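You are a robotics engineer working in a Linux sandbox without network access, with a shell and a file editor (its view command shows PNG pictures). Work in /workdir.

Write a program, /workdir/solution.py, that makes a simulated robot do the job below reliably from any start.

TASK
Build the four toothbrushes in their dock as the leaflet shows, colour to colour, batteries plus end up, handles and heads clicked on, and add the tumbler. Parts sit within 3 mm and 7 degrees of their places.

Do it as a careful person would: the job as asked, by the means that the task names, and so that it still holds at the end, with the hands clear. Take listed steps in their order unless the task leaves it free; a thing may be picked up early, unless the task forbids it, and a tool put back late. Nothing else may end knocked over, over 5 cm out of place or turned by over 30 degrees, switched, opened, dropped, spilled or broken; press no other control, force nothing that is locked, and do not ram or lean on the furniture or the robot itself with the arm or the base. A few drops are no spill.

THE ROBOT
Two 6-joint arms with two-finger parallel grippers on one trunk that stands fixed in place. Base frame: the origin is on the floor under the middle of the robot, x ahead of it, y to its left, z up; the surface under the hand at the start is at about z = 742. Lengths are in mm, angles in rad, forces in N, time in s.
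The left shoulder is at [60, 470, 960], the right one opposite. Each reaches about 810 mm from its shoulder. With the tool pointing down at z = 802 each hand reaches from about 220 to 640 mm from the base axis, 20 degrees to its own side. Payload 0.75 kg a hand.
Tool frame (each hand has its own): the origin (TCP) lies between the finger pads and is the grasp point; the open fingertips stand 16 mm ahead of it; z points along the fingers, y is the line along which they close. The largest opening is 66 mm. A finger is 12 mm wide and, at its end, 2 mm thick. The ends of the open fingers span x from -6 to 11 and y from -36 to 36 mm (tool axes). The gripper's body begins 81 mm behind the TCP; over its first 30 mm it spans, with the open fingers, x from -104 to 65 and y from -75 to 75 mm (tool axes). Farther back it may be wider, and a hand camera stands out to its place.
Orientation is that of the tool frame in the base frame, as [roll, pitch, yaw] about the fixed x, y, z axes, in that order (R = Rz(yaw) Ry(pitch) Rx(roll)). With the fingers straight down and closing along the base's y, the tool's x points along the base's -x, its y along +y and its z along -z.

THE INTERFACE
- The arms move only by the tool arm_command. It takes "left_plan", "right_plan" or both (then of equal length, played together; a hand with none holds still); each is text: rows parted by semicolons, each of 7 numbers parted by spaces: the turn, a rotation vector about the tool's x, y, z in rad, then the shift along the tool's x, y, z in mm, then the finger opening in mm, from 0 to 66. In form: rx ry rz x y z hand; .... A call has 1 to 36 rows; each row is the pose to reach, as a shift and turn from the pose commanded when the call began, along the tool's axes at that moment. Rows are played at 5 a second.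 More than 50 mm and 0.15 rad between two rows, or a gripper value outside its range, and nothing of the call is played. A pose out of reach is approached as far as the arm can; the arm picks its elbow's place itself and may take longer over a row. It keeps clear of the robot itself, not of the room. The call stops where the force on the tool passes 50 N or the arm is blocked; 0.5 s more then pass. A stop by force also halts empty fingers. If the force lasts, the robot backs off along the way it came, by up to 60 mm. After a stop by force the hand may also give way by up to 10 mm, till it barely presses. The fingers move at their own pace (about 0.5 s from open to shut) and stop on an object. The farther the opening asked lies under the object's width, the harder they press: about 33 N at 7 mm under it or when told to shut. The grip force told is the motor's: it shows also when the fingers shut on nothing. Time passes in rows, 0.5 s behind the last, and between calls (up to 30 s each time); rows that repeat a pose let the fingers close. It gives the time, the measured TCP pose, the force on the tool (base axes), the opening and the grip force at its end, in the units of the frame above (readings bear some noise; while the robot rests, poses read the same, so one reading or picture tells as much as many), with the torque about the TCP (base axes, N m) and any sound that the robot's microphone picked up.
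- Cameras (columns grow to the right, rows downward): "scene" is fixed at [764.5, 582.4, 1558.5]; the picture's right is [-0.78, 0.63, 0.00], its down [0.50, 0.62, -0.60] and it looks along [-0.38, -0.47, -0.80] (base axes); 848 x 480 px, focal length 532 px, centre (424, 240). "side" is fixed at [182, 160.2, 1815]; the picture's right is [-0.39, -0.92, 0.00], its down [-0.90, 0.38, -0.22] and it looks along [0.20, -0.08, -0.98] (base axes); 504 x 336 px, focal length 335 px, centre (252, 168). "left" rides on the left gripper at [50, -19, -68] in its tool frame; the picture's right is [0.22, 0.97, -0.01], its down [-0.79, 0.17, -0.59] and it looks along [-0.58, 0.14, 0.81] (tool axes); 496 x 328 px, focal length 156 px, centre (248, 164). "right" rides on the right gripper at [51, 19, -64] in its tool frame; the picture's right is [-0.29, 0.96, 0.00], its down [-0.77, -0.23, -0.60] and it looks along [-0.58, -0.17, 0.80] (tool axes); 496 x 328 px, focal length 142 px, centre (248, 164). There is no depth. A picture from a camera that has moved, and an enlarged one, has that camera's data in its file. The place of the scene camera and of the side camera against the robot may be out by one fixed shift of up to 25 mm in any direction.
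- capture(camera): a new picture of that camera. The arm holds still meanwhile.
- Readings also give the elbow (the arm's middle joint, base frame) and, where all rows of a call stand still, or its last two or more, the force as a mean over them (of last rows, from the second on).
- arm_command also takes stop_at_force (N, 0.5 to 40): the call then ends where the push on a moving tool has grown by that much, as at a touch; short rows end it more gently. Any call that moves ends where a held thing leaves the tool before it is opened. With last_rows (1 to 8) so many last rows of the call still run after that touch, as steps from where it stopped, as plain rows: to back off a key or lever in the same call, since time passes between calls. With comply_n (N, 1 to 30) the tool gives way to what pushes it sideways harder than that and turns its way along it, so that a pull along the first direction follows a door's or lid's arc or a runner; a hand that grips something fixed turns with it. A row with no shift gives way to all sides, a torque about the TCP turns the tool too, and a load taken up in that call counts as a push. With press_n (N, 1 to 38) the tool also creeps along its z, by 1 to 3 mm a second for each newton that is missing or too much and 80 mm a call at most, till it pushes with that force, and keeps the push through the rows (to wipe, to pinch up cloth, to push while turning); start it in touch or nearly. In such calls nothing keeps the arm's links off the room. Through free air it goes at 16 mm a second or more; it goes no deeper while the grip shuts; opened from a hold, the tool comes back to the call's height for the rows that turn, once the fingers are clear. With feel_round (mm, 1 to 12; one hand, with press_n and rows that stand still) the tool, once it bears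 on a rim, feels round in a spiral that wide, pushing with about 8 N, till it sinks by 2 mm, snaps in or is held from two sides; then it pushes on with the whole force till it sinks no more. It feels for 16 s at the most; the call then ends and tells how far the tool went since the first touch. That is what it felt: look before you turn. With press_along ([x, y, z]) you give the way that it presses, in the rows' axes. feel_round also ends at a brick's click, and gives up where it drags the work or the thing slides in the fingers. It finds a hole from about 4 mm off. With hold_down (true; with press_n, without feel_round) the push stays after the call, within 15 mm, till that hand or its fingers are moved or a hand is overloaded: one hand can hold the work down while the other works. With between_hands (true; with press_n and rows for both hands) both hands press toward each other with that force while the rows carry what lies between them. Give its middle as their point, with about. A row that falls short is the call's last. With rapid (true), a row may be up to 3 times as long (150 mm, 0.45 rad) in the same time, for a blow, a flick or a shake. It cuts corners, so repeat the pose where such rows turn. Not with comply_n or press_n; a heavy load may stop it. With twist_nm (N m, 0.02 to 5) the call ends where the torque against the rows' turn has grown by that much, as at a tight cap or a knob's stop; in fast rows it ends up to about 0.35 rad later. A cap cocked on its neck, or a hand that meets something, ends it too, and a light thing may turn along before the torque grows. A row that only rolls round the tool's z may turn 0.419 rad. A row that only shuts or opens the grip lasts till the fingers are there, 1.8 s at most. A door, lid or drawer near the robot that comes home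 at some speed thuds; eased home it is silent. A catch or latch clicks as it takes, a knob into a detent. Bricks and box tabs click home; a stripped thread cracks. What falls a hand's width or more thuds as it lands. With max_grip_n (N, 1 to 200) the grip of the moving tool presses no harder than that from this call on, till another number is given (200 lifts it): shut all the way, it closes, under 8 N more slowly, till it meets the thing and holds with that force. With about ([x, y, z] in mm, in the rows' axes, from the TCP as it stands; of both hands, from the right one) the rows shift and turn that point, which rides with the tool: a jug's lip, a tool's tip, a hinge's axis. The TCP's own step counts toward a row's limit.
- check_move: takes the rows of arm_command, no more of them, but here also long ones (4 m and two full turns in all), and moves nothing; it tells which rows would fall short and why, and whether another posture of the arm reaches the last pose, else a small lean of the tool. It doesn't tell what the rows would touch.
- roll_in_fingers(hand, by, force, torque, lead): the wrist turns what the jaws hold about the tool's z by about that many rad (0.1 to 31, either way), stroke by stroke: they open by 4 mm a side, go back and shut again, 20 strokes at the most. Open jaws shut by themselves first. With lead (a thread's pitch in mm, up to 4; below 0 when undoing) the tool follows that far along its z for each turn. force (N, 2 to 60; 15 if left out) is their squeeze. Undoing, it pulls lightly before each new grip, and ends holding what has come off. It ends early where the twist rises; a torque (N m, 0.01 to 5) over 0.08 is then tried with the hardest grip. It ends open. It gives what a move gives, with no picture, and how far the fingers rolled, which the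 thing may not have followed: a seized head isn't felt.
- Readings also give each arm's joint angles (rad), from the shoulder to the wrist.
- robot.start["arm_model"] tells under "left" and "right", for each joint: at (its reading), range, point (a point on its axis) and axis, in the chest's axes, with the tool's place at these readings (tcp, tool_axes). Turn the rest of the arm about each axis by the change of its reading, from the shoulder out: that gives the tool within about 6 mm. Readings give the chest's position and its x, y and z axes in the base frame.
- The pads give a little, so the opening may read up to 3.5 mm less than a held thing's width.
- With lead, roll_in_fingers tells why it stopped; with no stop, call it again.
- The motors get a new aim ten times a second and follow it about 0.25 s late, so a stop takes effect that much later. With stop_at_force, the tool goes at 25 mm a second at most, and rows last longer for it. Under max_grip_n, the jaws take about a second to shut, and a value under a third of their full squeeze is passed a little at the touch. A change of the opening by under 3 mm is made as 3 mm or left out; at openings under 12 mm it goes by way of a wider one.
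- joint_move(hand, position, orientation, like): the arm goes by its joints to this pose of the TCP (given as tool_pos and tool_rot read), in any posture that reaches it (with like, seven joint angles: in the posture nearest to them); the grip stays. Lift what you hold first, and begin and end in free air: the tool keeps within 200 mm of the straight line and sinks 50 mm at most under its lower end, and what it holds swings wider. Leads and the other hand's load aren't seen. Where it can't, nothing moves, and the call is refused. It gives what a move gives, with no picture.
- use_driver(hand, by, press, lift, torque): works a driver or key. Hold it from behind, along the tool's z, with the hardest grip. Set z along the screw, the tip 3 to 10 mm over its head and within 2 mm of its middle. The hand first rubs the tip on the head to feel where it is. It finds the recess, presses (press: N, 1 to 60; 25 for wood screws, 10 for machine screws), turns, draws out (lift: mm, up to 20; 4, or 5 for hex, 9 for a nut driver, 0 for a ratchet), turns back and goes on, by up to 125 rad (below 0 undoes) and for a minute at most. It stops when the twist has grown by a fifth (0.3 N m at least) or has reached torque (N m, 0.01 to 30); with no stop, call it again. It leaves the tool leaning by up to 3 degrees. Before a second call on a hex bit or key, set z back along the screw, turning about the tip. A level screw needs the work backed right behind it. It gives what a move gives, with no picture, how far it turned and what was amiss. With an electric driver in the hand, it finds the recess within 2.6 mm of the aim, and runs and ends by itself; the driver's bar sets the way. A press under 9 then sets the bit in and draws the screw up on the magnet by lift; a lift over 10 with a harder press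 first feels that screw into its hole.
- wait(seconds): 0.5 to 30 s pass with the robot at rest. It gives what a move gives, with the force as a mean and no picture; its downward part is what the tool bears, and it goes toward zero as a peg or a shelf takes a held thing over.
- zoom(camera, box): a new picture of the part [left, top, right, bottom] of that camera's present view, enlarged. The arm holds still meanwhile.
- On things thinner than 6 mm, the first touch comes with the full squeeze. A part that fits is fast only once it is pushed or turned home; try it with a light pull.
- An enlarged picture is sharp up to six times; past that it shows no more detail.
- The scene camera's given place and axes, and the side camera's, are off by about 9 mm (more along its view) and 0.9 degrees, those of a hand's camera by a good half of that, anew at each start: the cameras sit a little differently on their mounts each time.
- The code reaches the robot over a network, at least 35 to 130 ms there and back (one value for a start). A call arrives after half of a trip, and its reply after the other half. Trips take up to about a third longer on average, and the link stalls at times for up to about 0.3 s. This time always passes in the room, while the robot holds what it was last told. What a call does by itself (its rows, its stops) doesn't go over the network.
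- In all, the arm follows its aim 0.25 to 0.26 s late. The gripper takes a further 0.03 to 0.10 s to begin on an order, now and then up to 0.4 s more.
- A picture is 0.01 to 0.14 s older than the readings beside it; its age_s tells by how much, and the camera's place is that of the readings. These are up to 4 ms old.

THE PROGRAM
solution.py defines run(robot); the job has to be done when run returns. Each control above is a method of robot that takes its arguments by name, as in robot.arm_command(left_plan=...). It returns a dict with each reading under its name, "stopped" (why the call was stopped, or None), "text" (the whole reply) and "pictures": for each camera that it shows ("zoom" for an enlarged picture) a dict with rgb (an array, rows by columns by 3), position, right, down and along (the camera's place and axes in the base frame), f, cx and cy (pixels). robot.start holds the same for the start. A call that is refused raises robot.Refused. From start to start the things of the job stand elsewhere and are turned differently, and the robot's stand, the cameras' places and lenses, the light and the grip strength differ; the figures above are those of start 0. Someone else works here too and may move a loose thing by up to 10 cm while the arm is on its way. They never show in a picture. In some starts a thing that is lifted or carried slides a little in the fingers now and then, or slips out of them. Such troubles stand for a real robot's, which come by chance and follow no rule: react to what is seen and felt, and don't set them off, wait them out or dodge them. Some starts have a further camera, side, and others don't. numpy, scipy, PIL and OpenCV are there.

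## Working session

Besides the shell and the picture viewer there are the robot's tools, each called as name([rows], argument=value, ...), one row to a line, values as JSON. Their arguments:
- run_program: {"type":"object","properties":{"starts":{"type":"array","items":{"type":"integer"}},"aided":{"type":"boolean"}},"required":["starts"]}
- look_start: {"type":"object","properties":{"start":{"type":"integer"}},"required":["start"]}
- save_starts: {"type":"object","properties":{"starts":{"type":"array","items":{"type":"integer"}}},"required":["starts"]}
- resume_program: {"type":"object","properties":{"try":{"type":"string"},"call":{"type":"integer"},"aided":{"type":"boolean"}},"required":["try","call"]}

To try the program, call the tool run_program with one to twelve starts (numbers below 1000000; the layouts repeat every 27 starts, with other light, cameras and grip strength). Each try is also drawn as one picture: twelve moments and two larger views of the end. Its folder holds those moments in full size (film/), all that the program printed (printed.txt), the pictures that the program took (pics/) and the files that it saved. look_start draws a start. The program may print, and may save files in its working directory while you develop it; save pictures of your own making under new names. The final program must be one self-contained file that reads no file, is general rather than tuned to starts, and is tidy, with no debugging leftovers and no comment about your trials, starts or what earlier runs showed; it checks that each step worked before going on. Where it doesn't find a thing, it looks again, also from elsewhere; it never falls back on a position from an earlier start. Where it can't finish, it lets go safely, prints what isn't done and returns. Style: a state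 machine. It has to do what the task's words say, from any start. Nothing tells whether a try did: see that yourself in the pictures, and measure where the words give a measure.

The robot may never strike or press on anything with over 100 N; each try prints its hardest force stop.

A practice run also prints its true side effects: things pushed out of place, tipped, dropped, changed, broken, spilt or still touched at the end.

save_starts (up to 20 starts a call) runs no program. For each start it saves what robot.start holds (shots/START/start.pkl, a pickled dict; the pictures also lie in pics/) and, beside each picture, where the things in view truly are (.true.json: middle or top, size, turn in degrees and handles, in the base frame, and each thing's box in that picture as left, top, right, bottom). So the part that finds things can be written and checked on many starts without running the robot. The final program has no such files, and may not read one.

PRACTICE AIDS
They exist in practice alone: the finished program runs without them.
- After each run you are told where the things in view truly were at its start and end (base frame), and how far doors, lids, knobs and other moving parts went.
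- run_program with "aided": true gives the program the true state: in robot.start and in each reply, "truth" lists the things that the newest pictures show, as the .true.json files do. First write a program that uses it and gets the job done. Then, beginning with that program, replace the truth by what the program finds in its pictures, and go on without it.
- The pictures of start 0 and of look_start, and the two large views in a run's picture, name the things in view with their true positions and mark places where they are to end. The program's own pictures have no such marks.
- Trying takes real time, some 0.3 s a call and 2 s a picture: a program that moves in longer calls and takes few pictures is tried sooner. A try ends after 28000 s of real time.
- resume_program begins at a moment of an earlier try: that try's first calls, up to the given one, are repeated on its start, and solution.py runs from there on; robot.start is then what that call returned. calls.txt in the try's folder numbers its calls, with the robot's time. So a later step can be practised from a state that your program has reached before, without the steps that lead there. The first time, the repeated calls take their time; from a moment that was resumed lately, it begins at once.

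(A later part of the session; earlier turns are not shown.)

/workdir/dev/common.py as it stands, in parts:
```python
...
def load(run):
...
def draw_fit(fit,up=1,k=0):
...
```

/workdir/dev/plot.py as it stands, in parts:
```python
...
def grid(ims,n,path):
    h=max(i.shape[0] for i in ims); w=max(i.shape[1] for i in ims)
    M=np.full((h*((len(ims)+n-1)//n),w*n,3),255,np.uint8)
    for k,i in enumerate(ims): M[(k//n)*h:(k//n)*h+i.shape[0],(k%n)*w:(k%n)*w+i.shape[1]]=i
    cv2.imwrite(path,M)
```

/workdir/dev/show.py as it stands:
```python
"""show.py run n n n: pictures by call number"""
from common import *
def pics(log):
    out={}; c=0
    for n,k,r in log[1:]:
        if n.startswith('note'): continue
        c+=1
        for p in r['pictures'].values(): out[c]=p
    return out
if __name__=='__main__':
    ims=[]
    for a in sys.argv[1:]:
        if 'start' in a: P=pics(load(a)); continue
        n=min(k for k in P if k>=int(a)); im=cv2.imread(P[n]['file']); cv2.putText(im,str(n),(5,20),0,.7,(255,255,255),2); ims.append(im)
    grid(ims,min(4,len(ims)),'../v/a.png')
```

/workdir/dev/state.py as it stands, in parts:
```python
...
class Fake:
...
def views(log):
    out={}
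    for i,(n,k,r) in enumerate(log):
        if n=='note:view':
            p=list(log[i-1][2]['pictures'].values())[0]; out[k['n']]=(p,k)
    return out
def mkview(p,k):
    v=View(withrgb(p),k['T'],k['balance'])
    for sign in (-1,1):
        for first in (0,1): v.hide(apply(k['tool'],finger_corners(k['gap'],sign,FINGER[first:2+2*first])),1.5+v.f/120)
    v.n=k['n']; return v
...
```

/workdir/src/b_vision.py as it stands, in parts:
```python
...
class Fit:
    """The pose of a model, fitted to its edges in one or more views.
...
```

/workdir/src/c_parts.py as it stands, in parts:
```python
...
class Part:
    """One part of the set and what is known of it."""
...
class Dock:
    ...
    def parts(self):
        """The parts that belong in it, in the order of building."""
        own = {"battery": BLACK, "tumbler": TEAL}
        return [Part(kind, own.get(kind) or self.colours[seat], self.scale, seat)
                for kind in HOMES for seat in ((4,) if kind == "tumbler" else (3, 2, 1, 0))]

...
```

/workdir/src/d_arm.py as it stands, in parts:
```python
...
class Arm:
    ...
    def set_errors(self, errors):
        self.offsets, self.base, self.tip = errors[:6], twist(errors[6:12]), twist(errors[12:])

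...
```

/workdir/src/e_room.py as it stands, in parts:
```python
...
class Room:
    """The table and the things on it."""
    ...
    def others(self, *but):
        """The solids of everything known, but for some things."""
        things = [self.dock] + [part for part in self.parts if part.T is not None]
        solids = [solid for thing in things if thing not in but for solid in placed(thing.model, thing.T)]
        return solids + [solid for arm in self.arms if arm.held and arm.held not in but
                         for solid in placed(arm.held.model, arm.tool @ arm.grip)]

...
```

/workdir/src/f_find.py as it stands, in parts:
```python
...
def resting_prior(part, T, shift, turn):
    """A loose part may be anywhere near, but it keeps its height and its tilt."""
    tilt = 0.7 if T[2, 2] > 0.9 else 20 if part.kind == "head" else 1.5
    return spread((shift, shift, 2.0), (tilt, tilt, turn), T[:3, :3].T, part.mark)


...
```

```bash
cd /workdir/dev && python show.py 013_start0 281 287 297 305 254 279 325 328 && grep -n "head\|handle" ../runs/013_start0/trace.txt | grep -v scan | sed -n 1,5p; awk '/STATE locate blue handle/{f=1} f' ../runs/013_start0/trace.txt | grep -v "scan" | head -230 | cut -c1-200
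```

```text
44:[85]   close green handle 0.94 181 0.94 [ 0.44  0.16 -0.69] 149.76
46:[86]   close blue handle 0.93 159 0.93 [-0.6  -0.27  0.53] 121.07
55:[90]   close orange head 1.00 163 1.00 [-0.01 -0.12 -0.21] -109.26
65:[92]   hidden green head [0 0 0 1 1 1 1]
67:[94]   close purple handle 0.92 168 0.92 [-0.99 -0.62  1.48] 53.89
[1291] STATE locate blue handle
[1293]   close blue handle 0.96 193 0.96 [ 1.7   0.87 -0.1 ] 121.18
[1294]   close green handle 0.91 128 0.91 [1.09 0.45 0.3 ] 149.86
[1295] STATE take blue handle
[1295] plan blue handle end 0 side 1 grip (1, 76) lateral 0.26 cost 5.37 3.69 direct 5.37
[1298]   close blue handle 0.92 146 0.92 [-0.15  1.07  0.2 ] 121.22
[1300]   settle 0 [ 1.03  0.03 -0.2 ]
[1301]   shut 24.00 26.14
[1303]   inhand 1.00 85 [ 0.81  0.77 -0.14  0.72 -0.46  0.02] gap 24.00
[1303] STATE seat blue handle
[1303]   carry 0.88
[1305]   inhand 0.54 52 [-6.07 -1.2  -1.64 -0.99  4.33  0.01] gap 24.00
[1307]   inhand 0.66 59 [ 5.79  1.21  2.09  1.1  -4.2   0.01] gap 24.00
[1308]   dock 0.83 132 [ 0.02 -1.62  0.16]
[1308]   host 0.00 0 [-0.2  -0.52]
[1311]   settle 2 [-0.81 -0.34  0.  ]
[1312]   enter 0 [ 0.14  0.74 -5.89] [-4.8 -3.3  3.4]
[1313]   down [0.76 1.15 2.04] [-3.4 -2.5  6.8]
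[1314]   push 4.00 [1.09 1.41 1.79] [-1.3 -1.3  9.9] 0
[1315]   push 8.00 [0.95 1.29 1.62] [-3.  -0.9 13. ] 0
[1316]   push 12.00 [1.25 1.26 1.42] [-4.4 -2.3 18.6] 0
[1317]   push 16.00 [1.3  1.22 1.33] [-2.4 -0.6 23. ] 0
[1318]   push 20.00 [1.13 1.31 0.2 ] [-3.1 -2.2 25.4] 1
[1321] STATE verify blue handle
[1323]   see dock 0.86 217 [ 1.14 -0.67 -0.06 -0.08 -0.12  0.2 ]
[1324]   close blue handle 0.84 147 0.84 [0.59 0.6  0.84] 112.13
[1324]   offset blue handle [  -0.51    0.67    0.85    0.56    0.34 -165.49] True 
[1324] STATE choose blue handle
[1324] STATE locate purple handle
[1326]   close purple handle 0.88 152 0.88 [1.14 0.12 0.57] 53.71
[1327] STATE take purple handle
[1327] plan purple handle end 0 side 1 grip (0, 60) lateral -0.00 cost 2.41 1.36 direct 2.41
[1331]   close purple handle 0.96 170 0.96 [0.21 0.61 0.69] 53.65
[1333]   settle 0 [-0.84 -0.42 -0.62]
[1334]   shut 24.00 26.14
[1336]   inhand 0.78 83 [ 0.93  0.2  -0.56 -0.04 -0.29 -0.  ] gap 24.00
[1336] STATE seat purple handle
[1336]   carry 1.04
[1338]   inhand 0.75 76 [ 0.02  0.08  0.01  0.08 -0.01  0.  ] gap 24.00
[1340]   inhand 0.78 82 [-0.03  0.    0.   -0.04  0.02 -0.  ] gap 24.00
[1341]   dock 0.65 194 [-0.32  1.    0.51]
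[1341]   host 0.73 35 [ 0.48 -0.17]
[1343]   settle 1 [-0.05  0.   -0.58]
[1344]   enter 0 [-0.14 -0.8  -6.25] [-0.9 -2.4  3.4]
[1345]   down [0.77 0.69 1.7 ] [-0.6 -2.2  5.9]
[1346]   push 4.00 [1.17 1.42 1.71] [-2.4 -2.7  8.5] 0
[1347]   push 8.00 [1.22 1.57 1.43] [-2.1 -5.9 13.9] 0
[1348]   push 12.00 [1.3  1.85 1.16] [ 0.2  3.  16.8] 0
[1349]   push 16.00 [1.44 1.9  1.09] [-1.5 -5.  21.5] 0
[1350]   push 20.00 [1.47 1.82 0.93] [-2.1  0.5 24.6] 0
[1351]   push 24.00 [ 1.32  1.53 -0.26] [-1.8 -2.5 28. ] 1
[1354] STATE verify purple handle
[1356]   see dock 0.85 353 [-1.39  0.71  0.8   0.27  0.23  0.25]
[1357]   close purple handle 0.96 166 0.96 [0.46 0.55 0.84] -13.16
[1357]   offset purple handle [-0.48  0.54  0.83 -0.21  0.08 67.76] True [ -1.    1.1   0.7   0.  259. ]
[1357] STATE choose purple handle
[1357] STATE locate blue head
[1359]   close blue head 0.93 174 0.93 [-0.33  0.19  0.24] -115.31
[1360]   close purple head 0.91 172 0.91 [-0.54  2.24 -0.61] -111.15
[1361]   close green head 0.97 175 0.97 [-0.37  0.13  0.39] -104.01
[1362]   close orange head 0.94 173 0.94 [ 0.21  1.41 -0.66] -109.21
[1363] STATE take blue head
[1363] plan blue head end 0 side 1 grip (0, 0) lateral 0.01 cost 1.35 0.78 direct 1.35
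[1366]   close blue head 0.98 163 0.05 [-0.13 -0.86  0.35] -115.02
[1366] SETBACK the blue head is no longer where it was
[1366] STATE recover blue head
[1367] STATE choose blue head
[1367] STATE locate blue head
[1369]   close blue head 0.88 194 0.88 [ 0.07  0.76 -0.82] -114.86
[1370]   close purple head 0.93 202 0.93 [ 0.23 -0.49 -1.1 ] -110.18
[1371]   close green head 0.86 175 0.86 [-0.06  0.05 -0.44] -104.55
[1372]   close orange head 0.88 185 0.88 [ 0.04 -0.11 -0.57] -109.42
[1373] STATE take blue head
[1373] plan blue head end 0 side 1 grip (0, 0) lateral 0.01 cost 1.36 0.79 direct 1.36
[1376]   close blue head 1.00 159 0.09 [ 0.11 -0.92  0.7 ] -114.98
[1376] SETBACK the blue head is no longer where it was
[1376] STATE recover blue head
[1377] STATE choose blue head
[1377] STATE locate purple head
[1379]   close purple head 0.92 203 0.92 [ 0.5  -0.32  0.33] -109.75
[1380]   close blue head 0.95 155 0.95 [ 0.46  0.38 -0.79] -114.38
[1381]   close orange head 0.87 145 0.87 [ 0.38 -0.48  0.46] -109.41
[1382] STATE take purple head
[1382] plan purple head end 0 side 1 grip (0, 12) lateral 0.01 cost 1.54 0.98 direct 1.54
[1385]   close purple head 0.97 172 0.97 [-0.96 -0.66  1.49] -111.25
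[1387]   settle 0 [-0.28 -1.16 -0.1 ]
[1388]   shut 13.00 15.19
[1390]   inhand 0.81 96 [-1.72  0.38  1.37 -2.81  0.96 -0.2 ] gap 12.70
[1390] STATE seat purple head
[1390]   carry 0.75
[1392]   inhand 0.79 92 [-0.1   0.18 -0.56 -0.13 -0.47  0.05] gap 12.70
[1394]   inhand 0.87 98 [-0.08  0.14 -0.21  0.12 -0.11  0.01] gap 12.70
[1395]   dock 0.80 342 [-0.9  -1.31  1.09]
[1395]   host 0.93 126 [0.65 0.69]
[1400]   settle 4 [-1.3  -0.15 -1.52]
[1401]   enter 0 [-0.03  0.12 -2.69] [6.1 9.7 1.6]
[1403]   inhand 0.84 98 [0.07 0.15 0.2  0.08 0.09 0.1 ] gap 12.70
[1404]   dock 0.78 344 [-0.89 -1.3   0.94]
[1404]   host 0.93 135 [0.68 0.68]
[1407]   settle 2 [-0.62 -0.09 -0.08]
[1408]   enter 1 [ 1.75  1.86 -4.46] [2.4 3.6 7.9]
[1409]   down [2.12 2.88 5.98] [-1.2 -1.8 11.1]
[1410]   push 4.00 [2.14 3.48 5.31] [ 2.4  3.6 15.8] 0
[1411]   push 8.00 [1.31 2.51 4.53] [ 2.5  2.4 18. ] 0
[1412]   push 12.00 [0.68 1.59 4.51] [ 0.6 -0.4 20.9] 0
[1413]   push 16.00 [0.05 0.74 0.09] [-3.6 -4.  19.8] 1
[1416] STATE verify purple head
[1418]   see dock 0.89 272 [ 1.13 -0.86  0.96 -0.09  0.07  0.09]
[1419]   close purple head 0.80 140 0.80 [0.44 0.72 0.4 ] -81.48
[1419]   offset purple head [-0.65  0.55  0.4   1.06 -0.48 -0.3 ] True [-0.3 -1.   0.8  1.   0. ]
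[1419] STATE choose purple head
[1419] STATE locate blue head
[1421]   close blue head 0.59 104 0.59 [-0.19 -0.35  1.01] -114.59
[1421] SETBACK the blue head is no longer where it was
[1421] STATE recover blue head
[1421] STATE choose blue head
[1421] STATE search blue head
[1425]   close battery 0.29 40 0.26 [-0.03  0.01  0.01] -20.34
[1426]   close blue head 0.63 125 0.62 [ 0.04 -0.07 -0.22] -114.75
[1427]   close blue head 0.30 57 0.30 [-0.35  0.72 -0.44] -126.96
[1429]   close battery 0.30 42 0.26 [ 0.02  0.04 -0.01] -18.26
[1430]   close blue head 0.63 125 0.63 [ 0.05 -0.   -0.24] -114.72
[1430] STATE locate blue head
[1432]   close blue head 0.51 98 0.51 [ 0.44 -0.34  0.23] -115.67
[1432] SETBACK the blue head is no longer where it was
[1432] STATE recover blue head
[1432] STATE choose blue head
[1432] STATE search blue head
[1436]   close battery 0.29 38 0.28 [-0.17  0.21 -0.01] -20.18
[1437]   close battery 0.47 30 0.43 [-0.83 -0.33  0.18] 3.34
[1438]   close blue head 0.59 111 0.59 [ 0.19 -0.25  0.13] -114.38
[1439]   close blue head 0.37 70 0.37 [ 1.36 -1.02  2.37] -120.78
[1441]   close battery 0.28 37 0.28 [-0.04  0.09  0.01] -19.65
[1442]   close blue head 0.60 112 0.60 [-0.1   0.07 -0.32] -114.39
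[1443]   close blue head 0.38 72 0.38 [ 1.05 -0.74  1.79] -119.88
[1447]   close battery 0.40 40 0.40 [-0.31 -0.12  0.01] 1.03
[1451]   close battery 0.41 26 0.41 [1.17 1.31 0.07] -171.37
[1452]   close battery 0.46 53 0.46 [ 1.39  0.54 -0.  ] -166.34
[1453]   close battery 0.49 41 0.49 [ 5.5   1.46 -0.03] -172.03
[1454]   close battery 0.48 57 0.41 [4.12 0.43 0.36] -170.91
[1455]   close battery 0.38 25 0.38 [ 1.04  0.92 -0.02] -10.74
[1456]   close battery 0.45 51 0.42 [-0.5   0.49 -0.2 ] -165.21
[1460]   close battery 0.15 18 0.09 [ 0.72 -1.4  -0.02] -54.95
[1461]   close blue head 0.43 73 0.43 [ 0.09 -0.07 -0.08] -114.83
[1466]   close battery 0.47 32 0.17 [-0.48  0.72  0.16] 9.16
[1470]   close battery 0.83 24 0.83 [ 2.59  1.9  -0.07] 0.26
[1471]   close blue head 0.46 79 0.40 [-0.23  0.69  3.15] 43.95
[1472]   close blue head 0.73 128 0.71 [-0.11 -1.28  0.99] -115.19
[1473] STATE locate blue head
[1475]   close blue head 0.81 137 0.74 [ 0.14  0.89 -0.35] -116.23
[1476]   hidden green head [0 1 1 0 0 1 1]
[1477]   close orange head 0.91 135 0.91 [-0.5  -1.27  1.06] -108.76
[1478] STATE take blue head
[1478] plan blue head end 0 side 1 grip (0, 0) lateral -0.01 cost 1.35 0.78 direct 1.35
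[1481]   close blue head 0.99 157 0.00 [-0.07  0.39 -0.98] -114.91
[1481] SETBACK the blue head is no longer where it was
[1481] STATE recover blue head
[1482] STATE choose blue head
[1482] STATE locate blue head
[1484]   close blue head 0.96 174 0.61 [-0.06  0.05  0.18] -114.79
[1484] SETBACK the blue head is no longer where it was
[1484] STATE recover blue head
[1484] STATE choose blue head
[1484] STATE search blue head
[1488]   close blue head 0.96 165 0.82 [ 0.05  0.01 -0.66] -114.66
[1489]   close blue head 0.74 115 0.51 [-1.21 -4.13  6.87] 171.24
[1489] STATE locate blue head
[1491]   close blue head 0.89 167 0.86 [ 0.17  0.09 -0.53] -114.15
[1492]   hidden green head [0 1 1 0 0 1 1]
[1493]   close orange head 0.97 146 0.97 [-0.26 -0.15 -0.08] -108.24
[1494] STATE take blue head
[1494] plan blue head end 0 side 1 grip (0, 0) lateral -0.00 cost 1.43 0.86 direct 1.43
[1497]   close blue head 0.99 151 0.00 [ 0.21  0.08 -0.16] -114.79
[1497] SETBACK the blue head is no longer where it was
[1497] STATE recover blue head
[1498] STATE choose blue head
[1498] STATE locate tumbler
[1501]   close tumbler 0.79 111 0.79 [-0.44  2.09  0.92] 16.55
[1502] STATE take tumbler
[1502] plan tumbler end 0 side 1 grip (0, 48) lateral 0.01 cost 2.52 1.74 direct 2.52
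[1506]   close tumbler 0.48 49 0.48 [-0.78 -2.8  -0.17] 17.29
[1508]   settle 0 [-0.41 -0.09 -0.33]
[1509]   shut 52.10 52.78
[1511]   inhand 0.82 72 [ 0.83  0.56 -1.32 -0.93  0.1   0.02] gap 52.10
[1511] STATE seat tumbler
[1511]   carry 0.73
[1513]   inhand 0.86 87 [-0.53 -0.65  0.59 -0.37  0.23  0.01] gap 52.10
[1515]   inhand 0.89 86 [ 0.39 -0.17  0.16 -0.28 -0.43  0.02] gap 52.10
[1516]   dock 0.83 38 [-0.19  0.43  0.18]
[1518]   settle 1 [ 0.58  0.01 -0.9 ]
[1519]   enter 0 [ 1.2  -0.17 -4.9 ] [-2.9 -1.7  2.3]
[1520]   down [1.06 0.21 1.11] [-1.4 -2.1  4.6]
[1522] STATE verify tumbler
[1524]   see dock 0.84 211 [ 0.4   0.41  0.45 -0.05  0.06 -0.11]
[1525]   close tumbler 0.91 96 0.91 [ 0.66  0.2  -0.61] 74.03
[1525]   offset tumbler [ -0.1    0.68  -0.6   -0.95  -1.09 154.51] False [ -0.4  -0.1   0.2   0.  191. ]
[1525] STATE choose tumbler
[1525] STATE review tumbler
[1525] STATE choose tumbler
[1525] STATE verify purple head
[1527]   see dock 0.85 194 [ 0.02  0.07  0.62  0.   -0.11 -0.12]
[1528]   close purple head 0.69 116 0.69 [0.44 0.45 0.94] -81.72
[1528]   offset purple head [-0.38  0.5   0.94  1.07 -0.26 -0.3 ] True [-0.3 -1.   0.8  1.   0. ]
[1528] STATE choose purple head
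[1528] STATE verify tumbler
[1530]   see dock 0.82 151 [ 0.56 -0.02  0.7  -0.05 -0.06  0.02]
[1531]   close tumbler 0.96 113 0.96 [ 0.02 -0.08  0.  ] 70.98
[1531]   offset tumbler [  0.08   0.01   0.    -0.18   0.04 151.59] False [ -0.4  -0.1   0.2   0.  191. ]
[1531] STATE choose tumbler
[1531] STATE review tumbler
[1531] STATE finish tumbler
[1532] cpu 262.01
```

View /workdir/v/a.png

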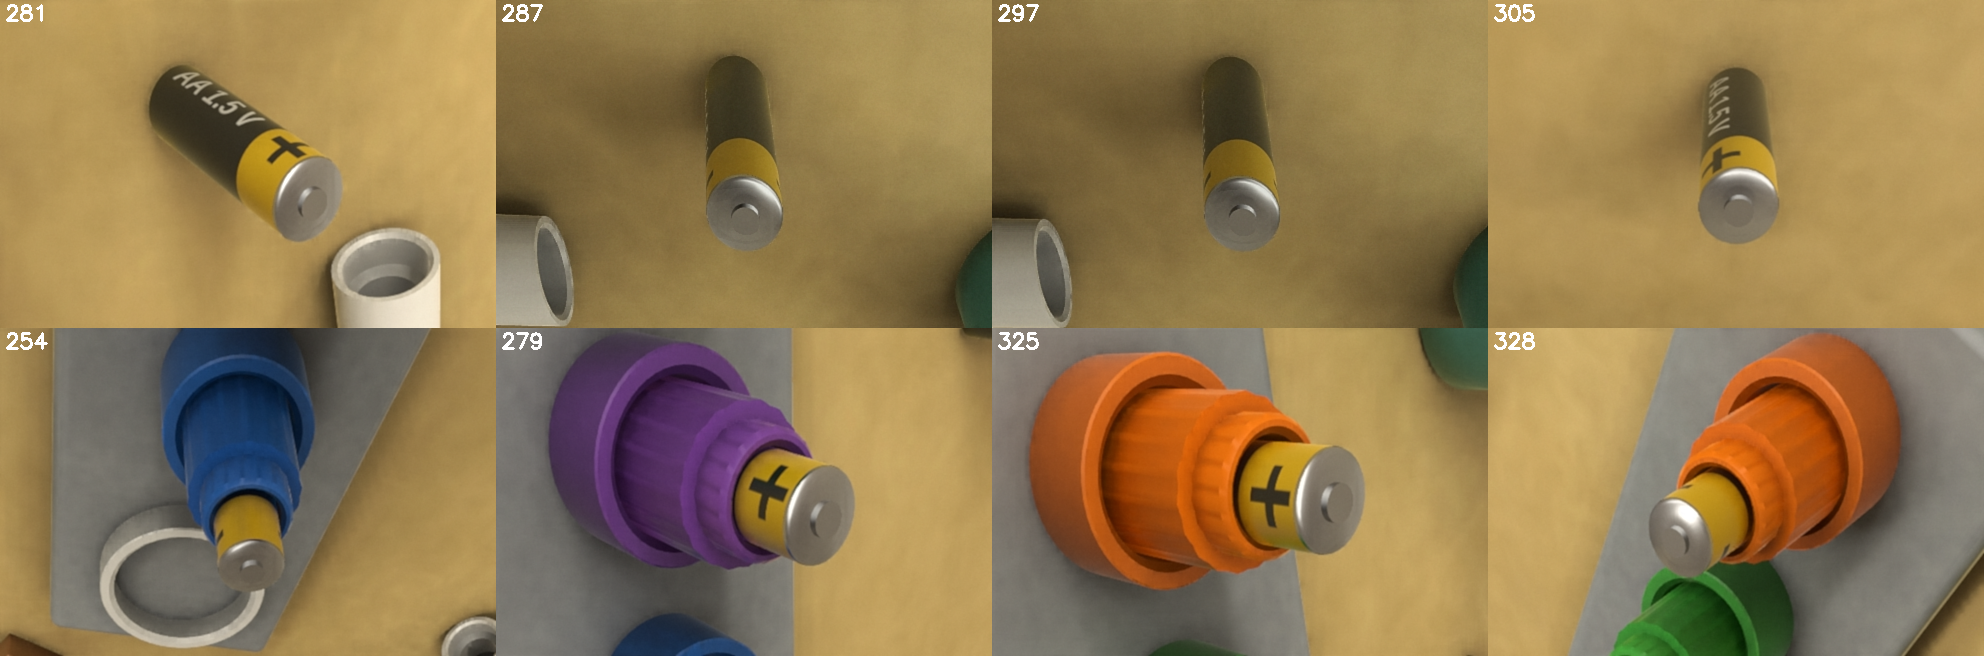

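```bash
cd /workdir/dev && python show.py 013_start0 1366 1421 1432 1481 1305 1394 1395 1419 1506 1501 1484 1461; cat common.py
```

```text
import sys,glob,pickle,json,os
sys.path.insert(0,'/workdir/src'); sys.path.insert(0,'/workdir')
import numpy as np, cv2
np.set_printoptions(precision=2,suppress=True,linewidth=200)
from plot import *
def load(run):
    d=glob.glob(f'/workdir/runs/{run}')[0]
    log=pickle.load(open(d+'/log.pkl','rb'))
    files=sorted([f for f in glob.glob(d+'/pics/*.png') if not os.path.basename(f).startswith('000_')],key=lambda f:int(os.path.basename(f).split('_')[0]))
    i=0
    for n,k,r in log:
        for c,p in r.get('pictures',{}).items():
            if n=='start': p['file']=f'{d}/pics/000_{c}.png'
            elif 'saved' in p: p['file']=d+'/'+p['saved']
            else:
                p['file']=files[i] if i<len(files) else None; i+=1
    return log
def withrgb(p):
    return dict(p,rgb=cv2.imread(p['file'])[:,:,::-1].copy())
def draw_fit(fit,up=1,k=0):
    e=fit.edges[k]; im=np.clip(e.view.rgb[:,:,::-1],0,255).astype('u1').copy()
    im[e.view.free==0]=im[e.view.free==0]//2+np.array([60,0,0],'u1')
    im=cv2.resize(im,None,fx=up,fy=up,interpolation=cv2.INTER_CUBIC)
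    P=e.view.project(e.points@fit.T[:3,:3].T+fit.T[:3,3])
    for p,g in zip(P,fit.inliers()[k]): cv2.circle(im,tuple(int(x) for x in np.round(((p+.5)*up-.5)*16)),16,(0,255,255) if g else (0,0,255),-1,cv2.LINE_AA,4)
    cv2.putText(im,'%.2f %d'%(fit.share,fit.count),(5,15),0,.5,(255,255,255))
    return im
```

View /workdir/v/a.png

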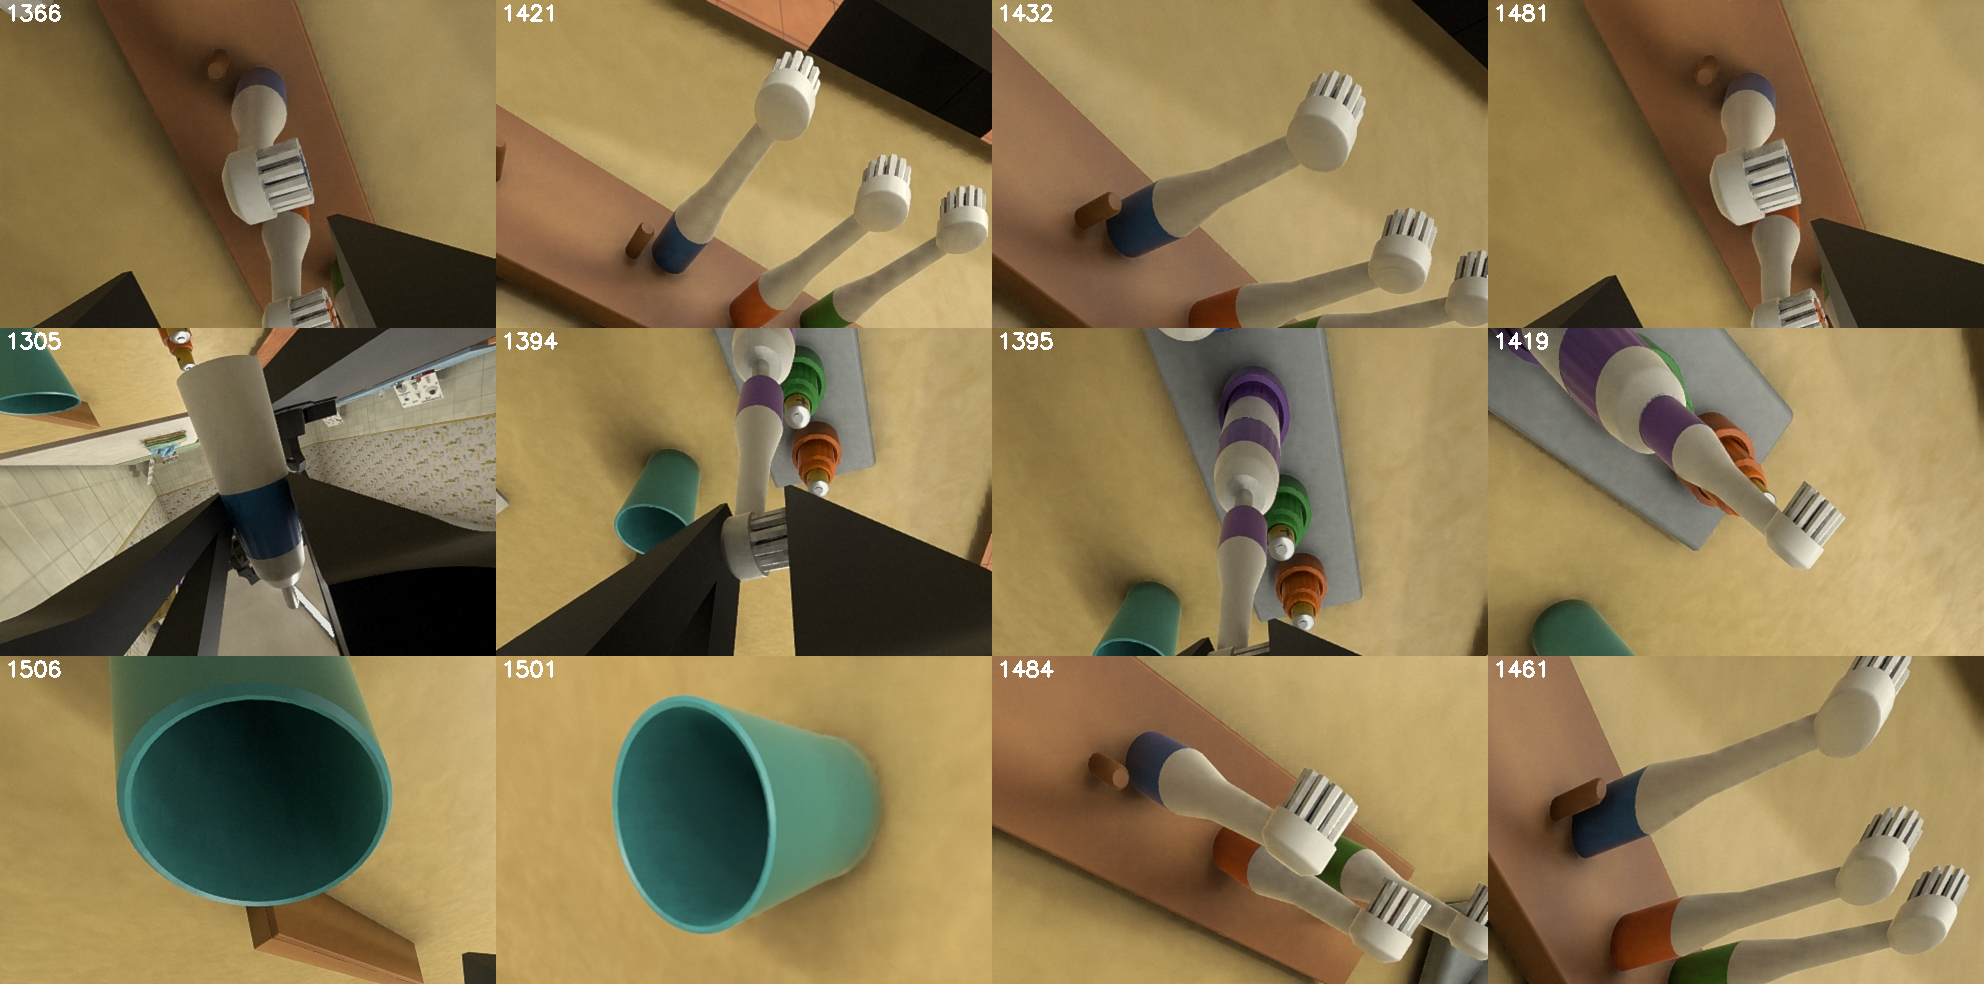

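```bash
cd /workdir/dev && cat >> state.py <<'EOF'

_cache={}
def at(run,n):
    """room as of the last state note at or before call n, and the view n"""
    if run not in _cache:
        log=load(run); r=Fake(log[0][2]); _cache[run]=log,[Arm(r,s) for s in ('left','right')],views(log)
    log,arms,V=_cache[run]
    st=[k for m,k,_ in log if m=='note:state' and k['n']<=n] or [k for m,k,_ in log if m=='note:state'][:1]; st=st[-1]
    room=Room(arms)
    for a,e in zip(arms,st['x'][:36].reshape(2,18)): a.set_errors(e)
    room.dock=Dock(*st['dock']); room.table=room.dock.T[2,3]; room.leaflet=st['leaflet']; room.searching=False; room.bare,room.clutter,room.to_clutter=st['maps']; room.to_clutter=room.to_clutter.astype(float)
    for (k,c,T,seat),fl in zip(st['parts'],st['flags']):
        p=Part(k,c,room.dock.scale,seat); p.T=T; p.in_dock,p.done,p.clicked=fl; room.parts.append(p)
    for a,(q,gap,held,grip) in zip(arms,st['arms']):
        a.q,a.gap,a.grip=q,gap,grip; a.held=None if held is None else room.parts[held]
    room.st=st; room.part=None if st['part'] is None else room.parts[st['part']]
    return room,(mkview(*V[n]) if n in V else None)
def named(room,name): return [p for p in room.parts if str(p)==name][0]
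EOF
cat > an40.py <<'EOF'
from state import *
ims=[]
for n,name in ((1421,'blue head'),(1432,'blue head'),(1484,'blue head'),(1461,'blue head'),(1506,'tumbler'),(1501,'tumbler')):
    room,v=at('013_start0',n); p=named(room,name)
    T=p.T if p.T is not None else T
    f=Fit([v],p.model,T,resting_prior(p,T,6,20),room.others(p),12); ims.append(draw_fit(f,2))
grid(ims,2,'../v/a.png')
EOF
python an40.py
```

```text
Traceback (most recent call last):
  File "/workdir/dev/an40.py", line 5, in <module>
    T=p.T if p.T is not None else T
                                  ^
NameError: name 'T' is not defined
```

View /workdir/v/a.png

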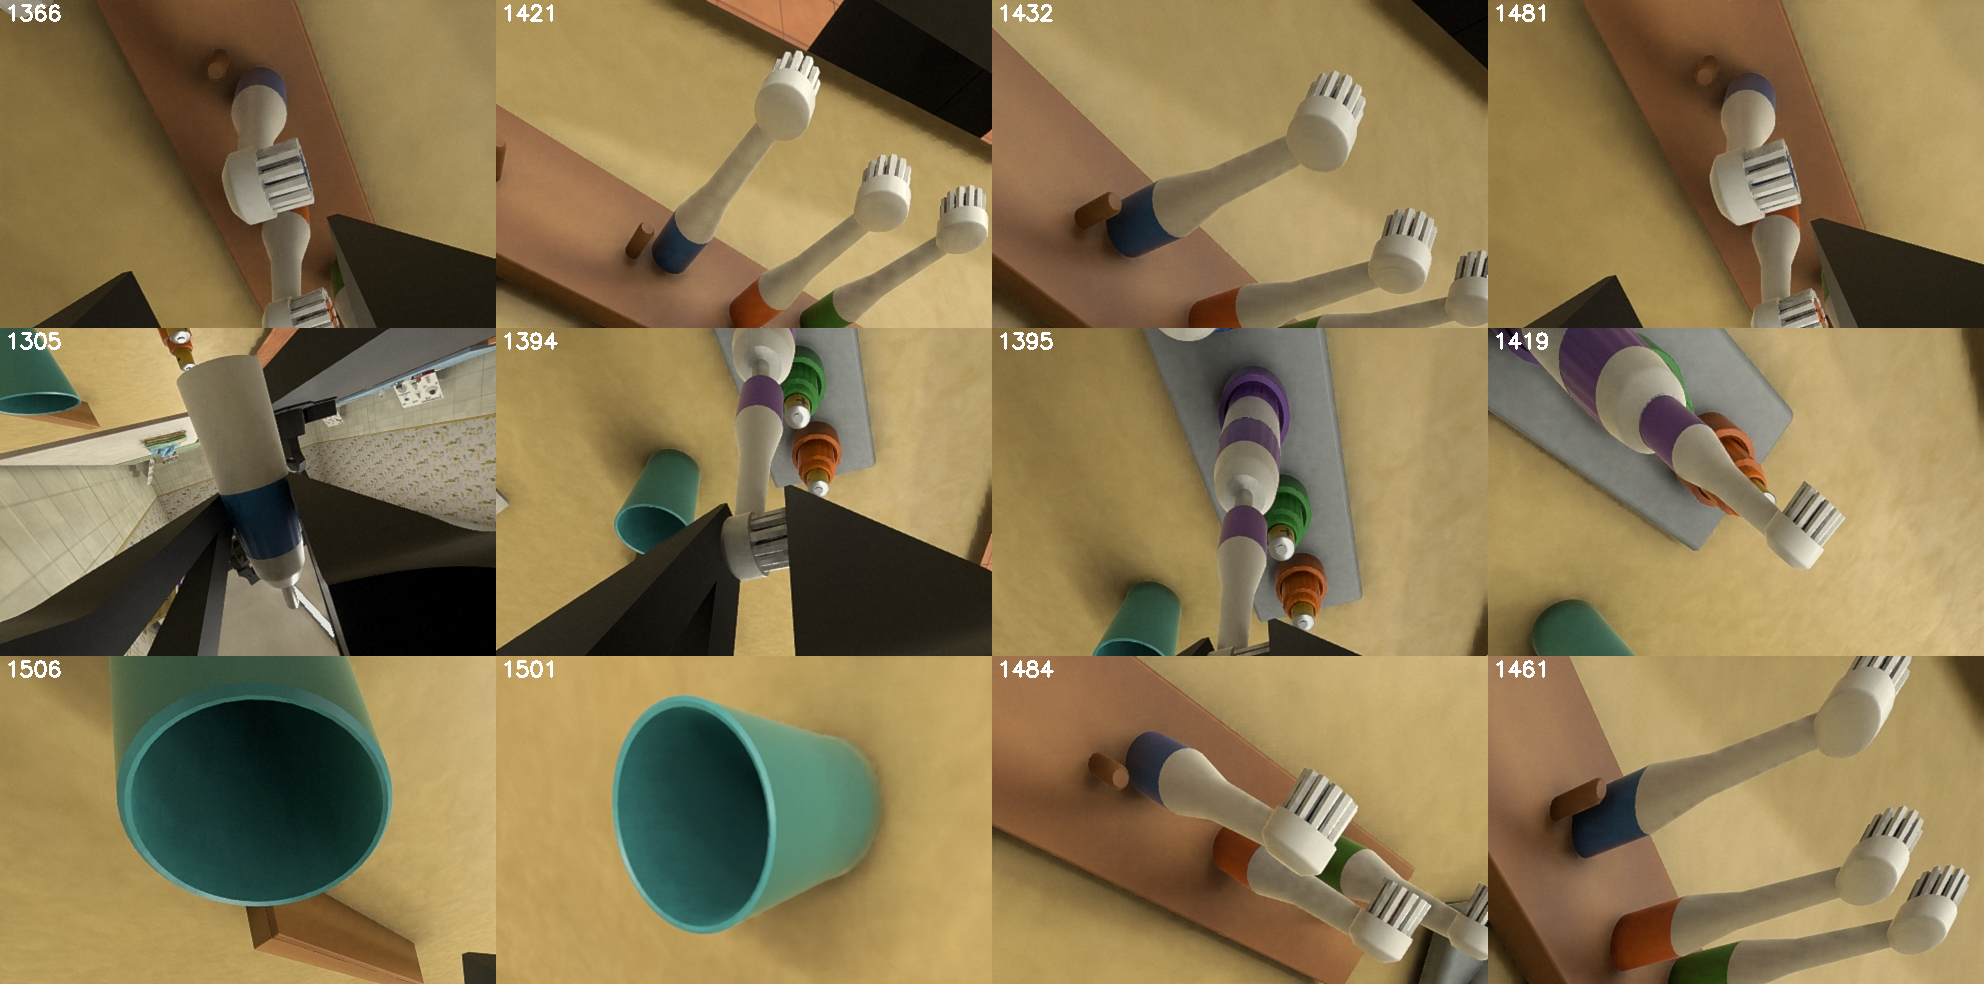

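```bash
cd /workdir/dev && sed -i "s/k\['n'\]<=n\]/k['n']<n]/" state.py && python an40.py
```

```text
(no output)
```

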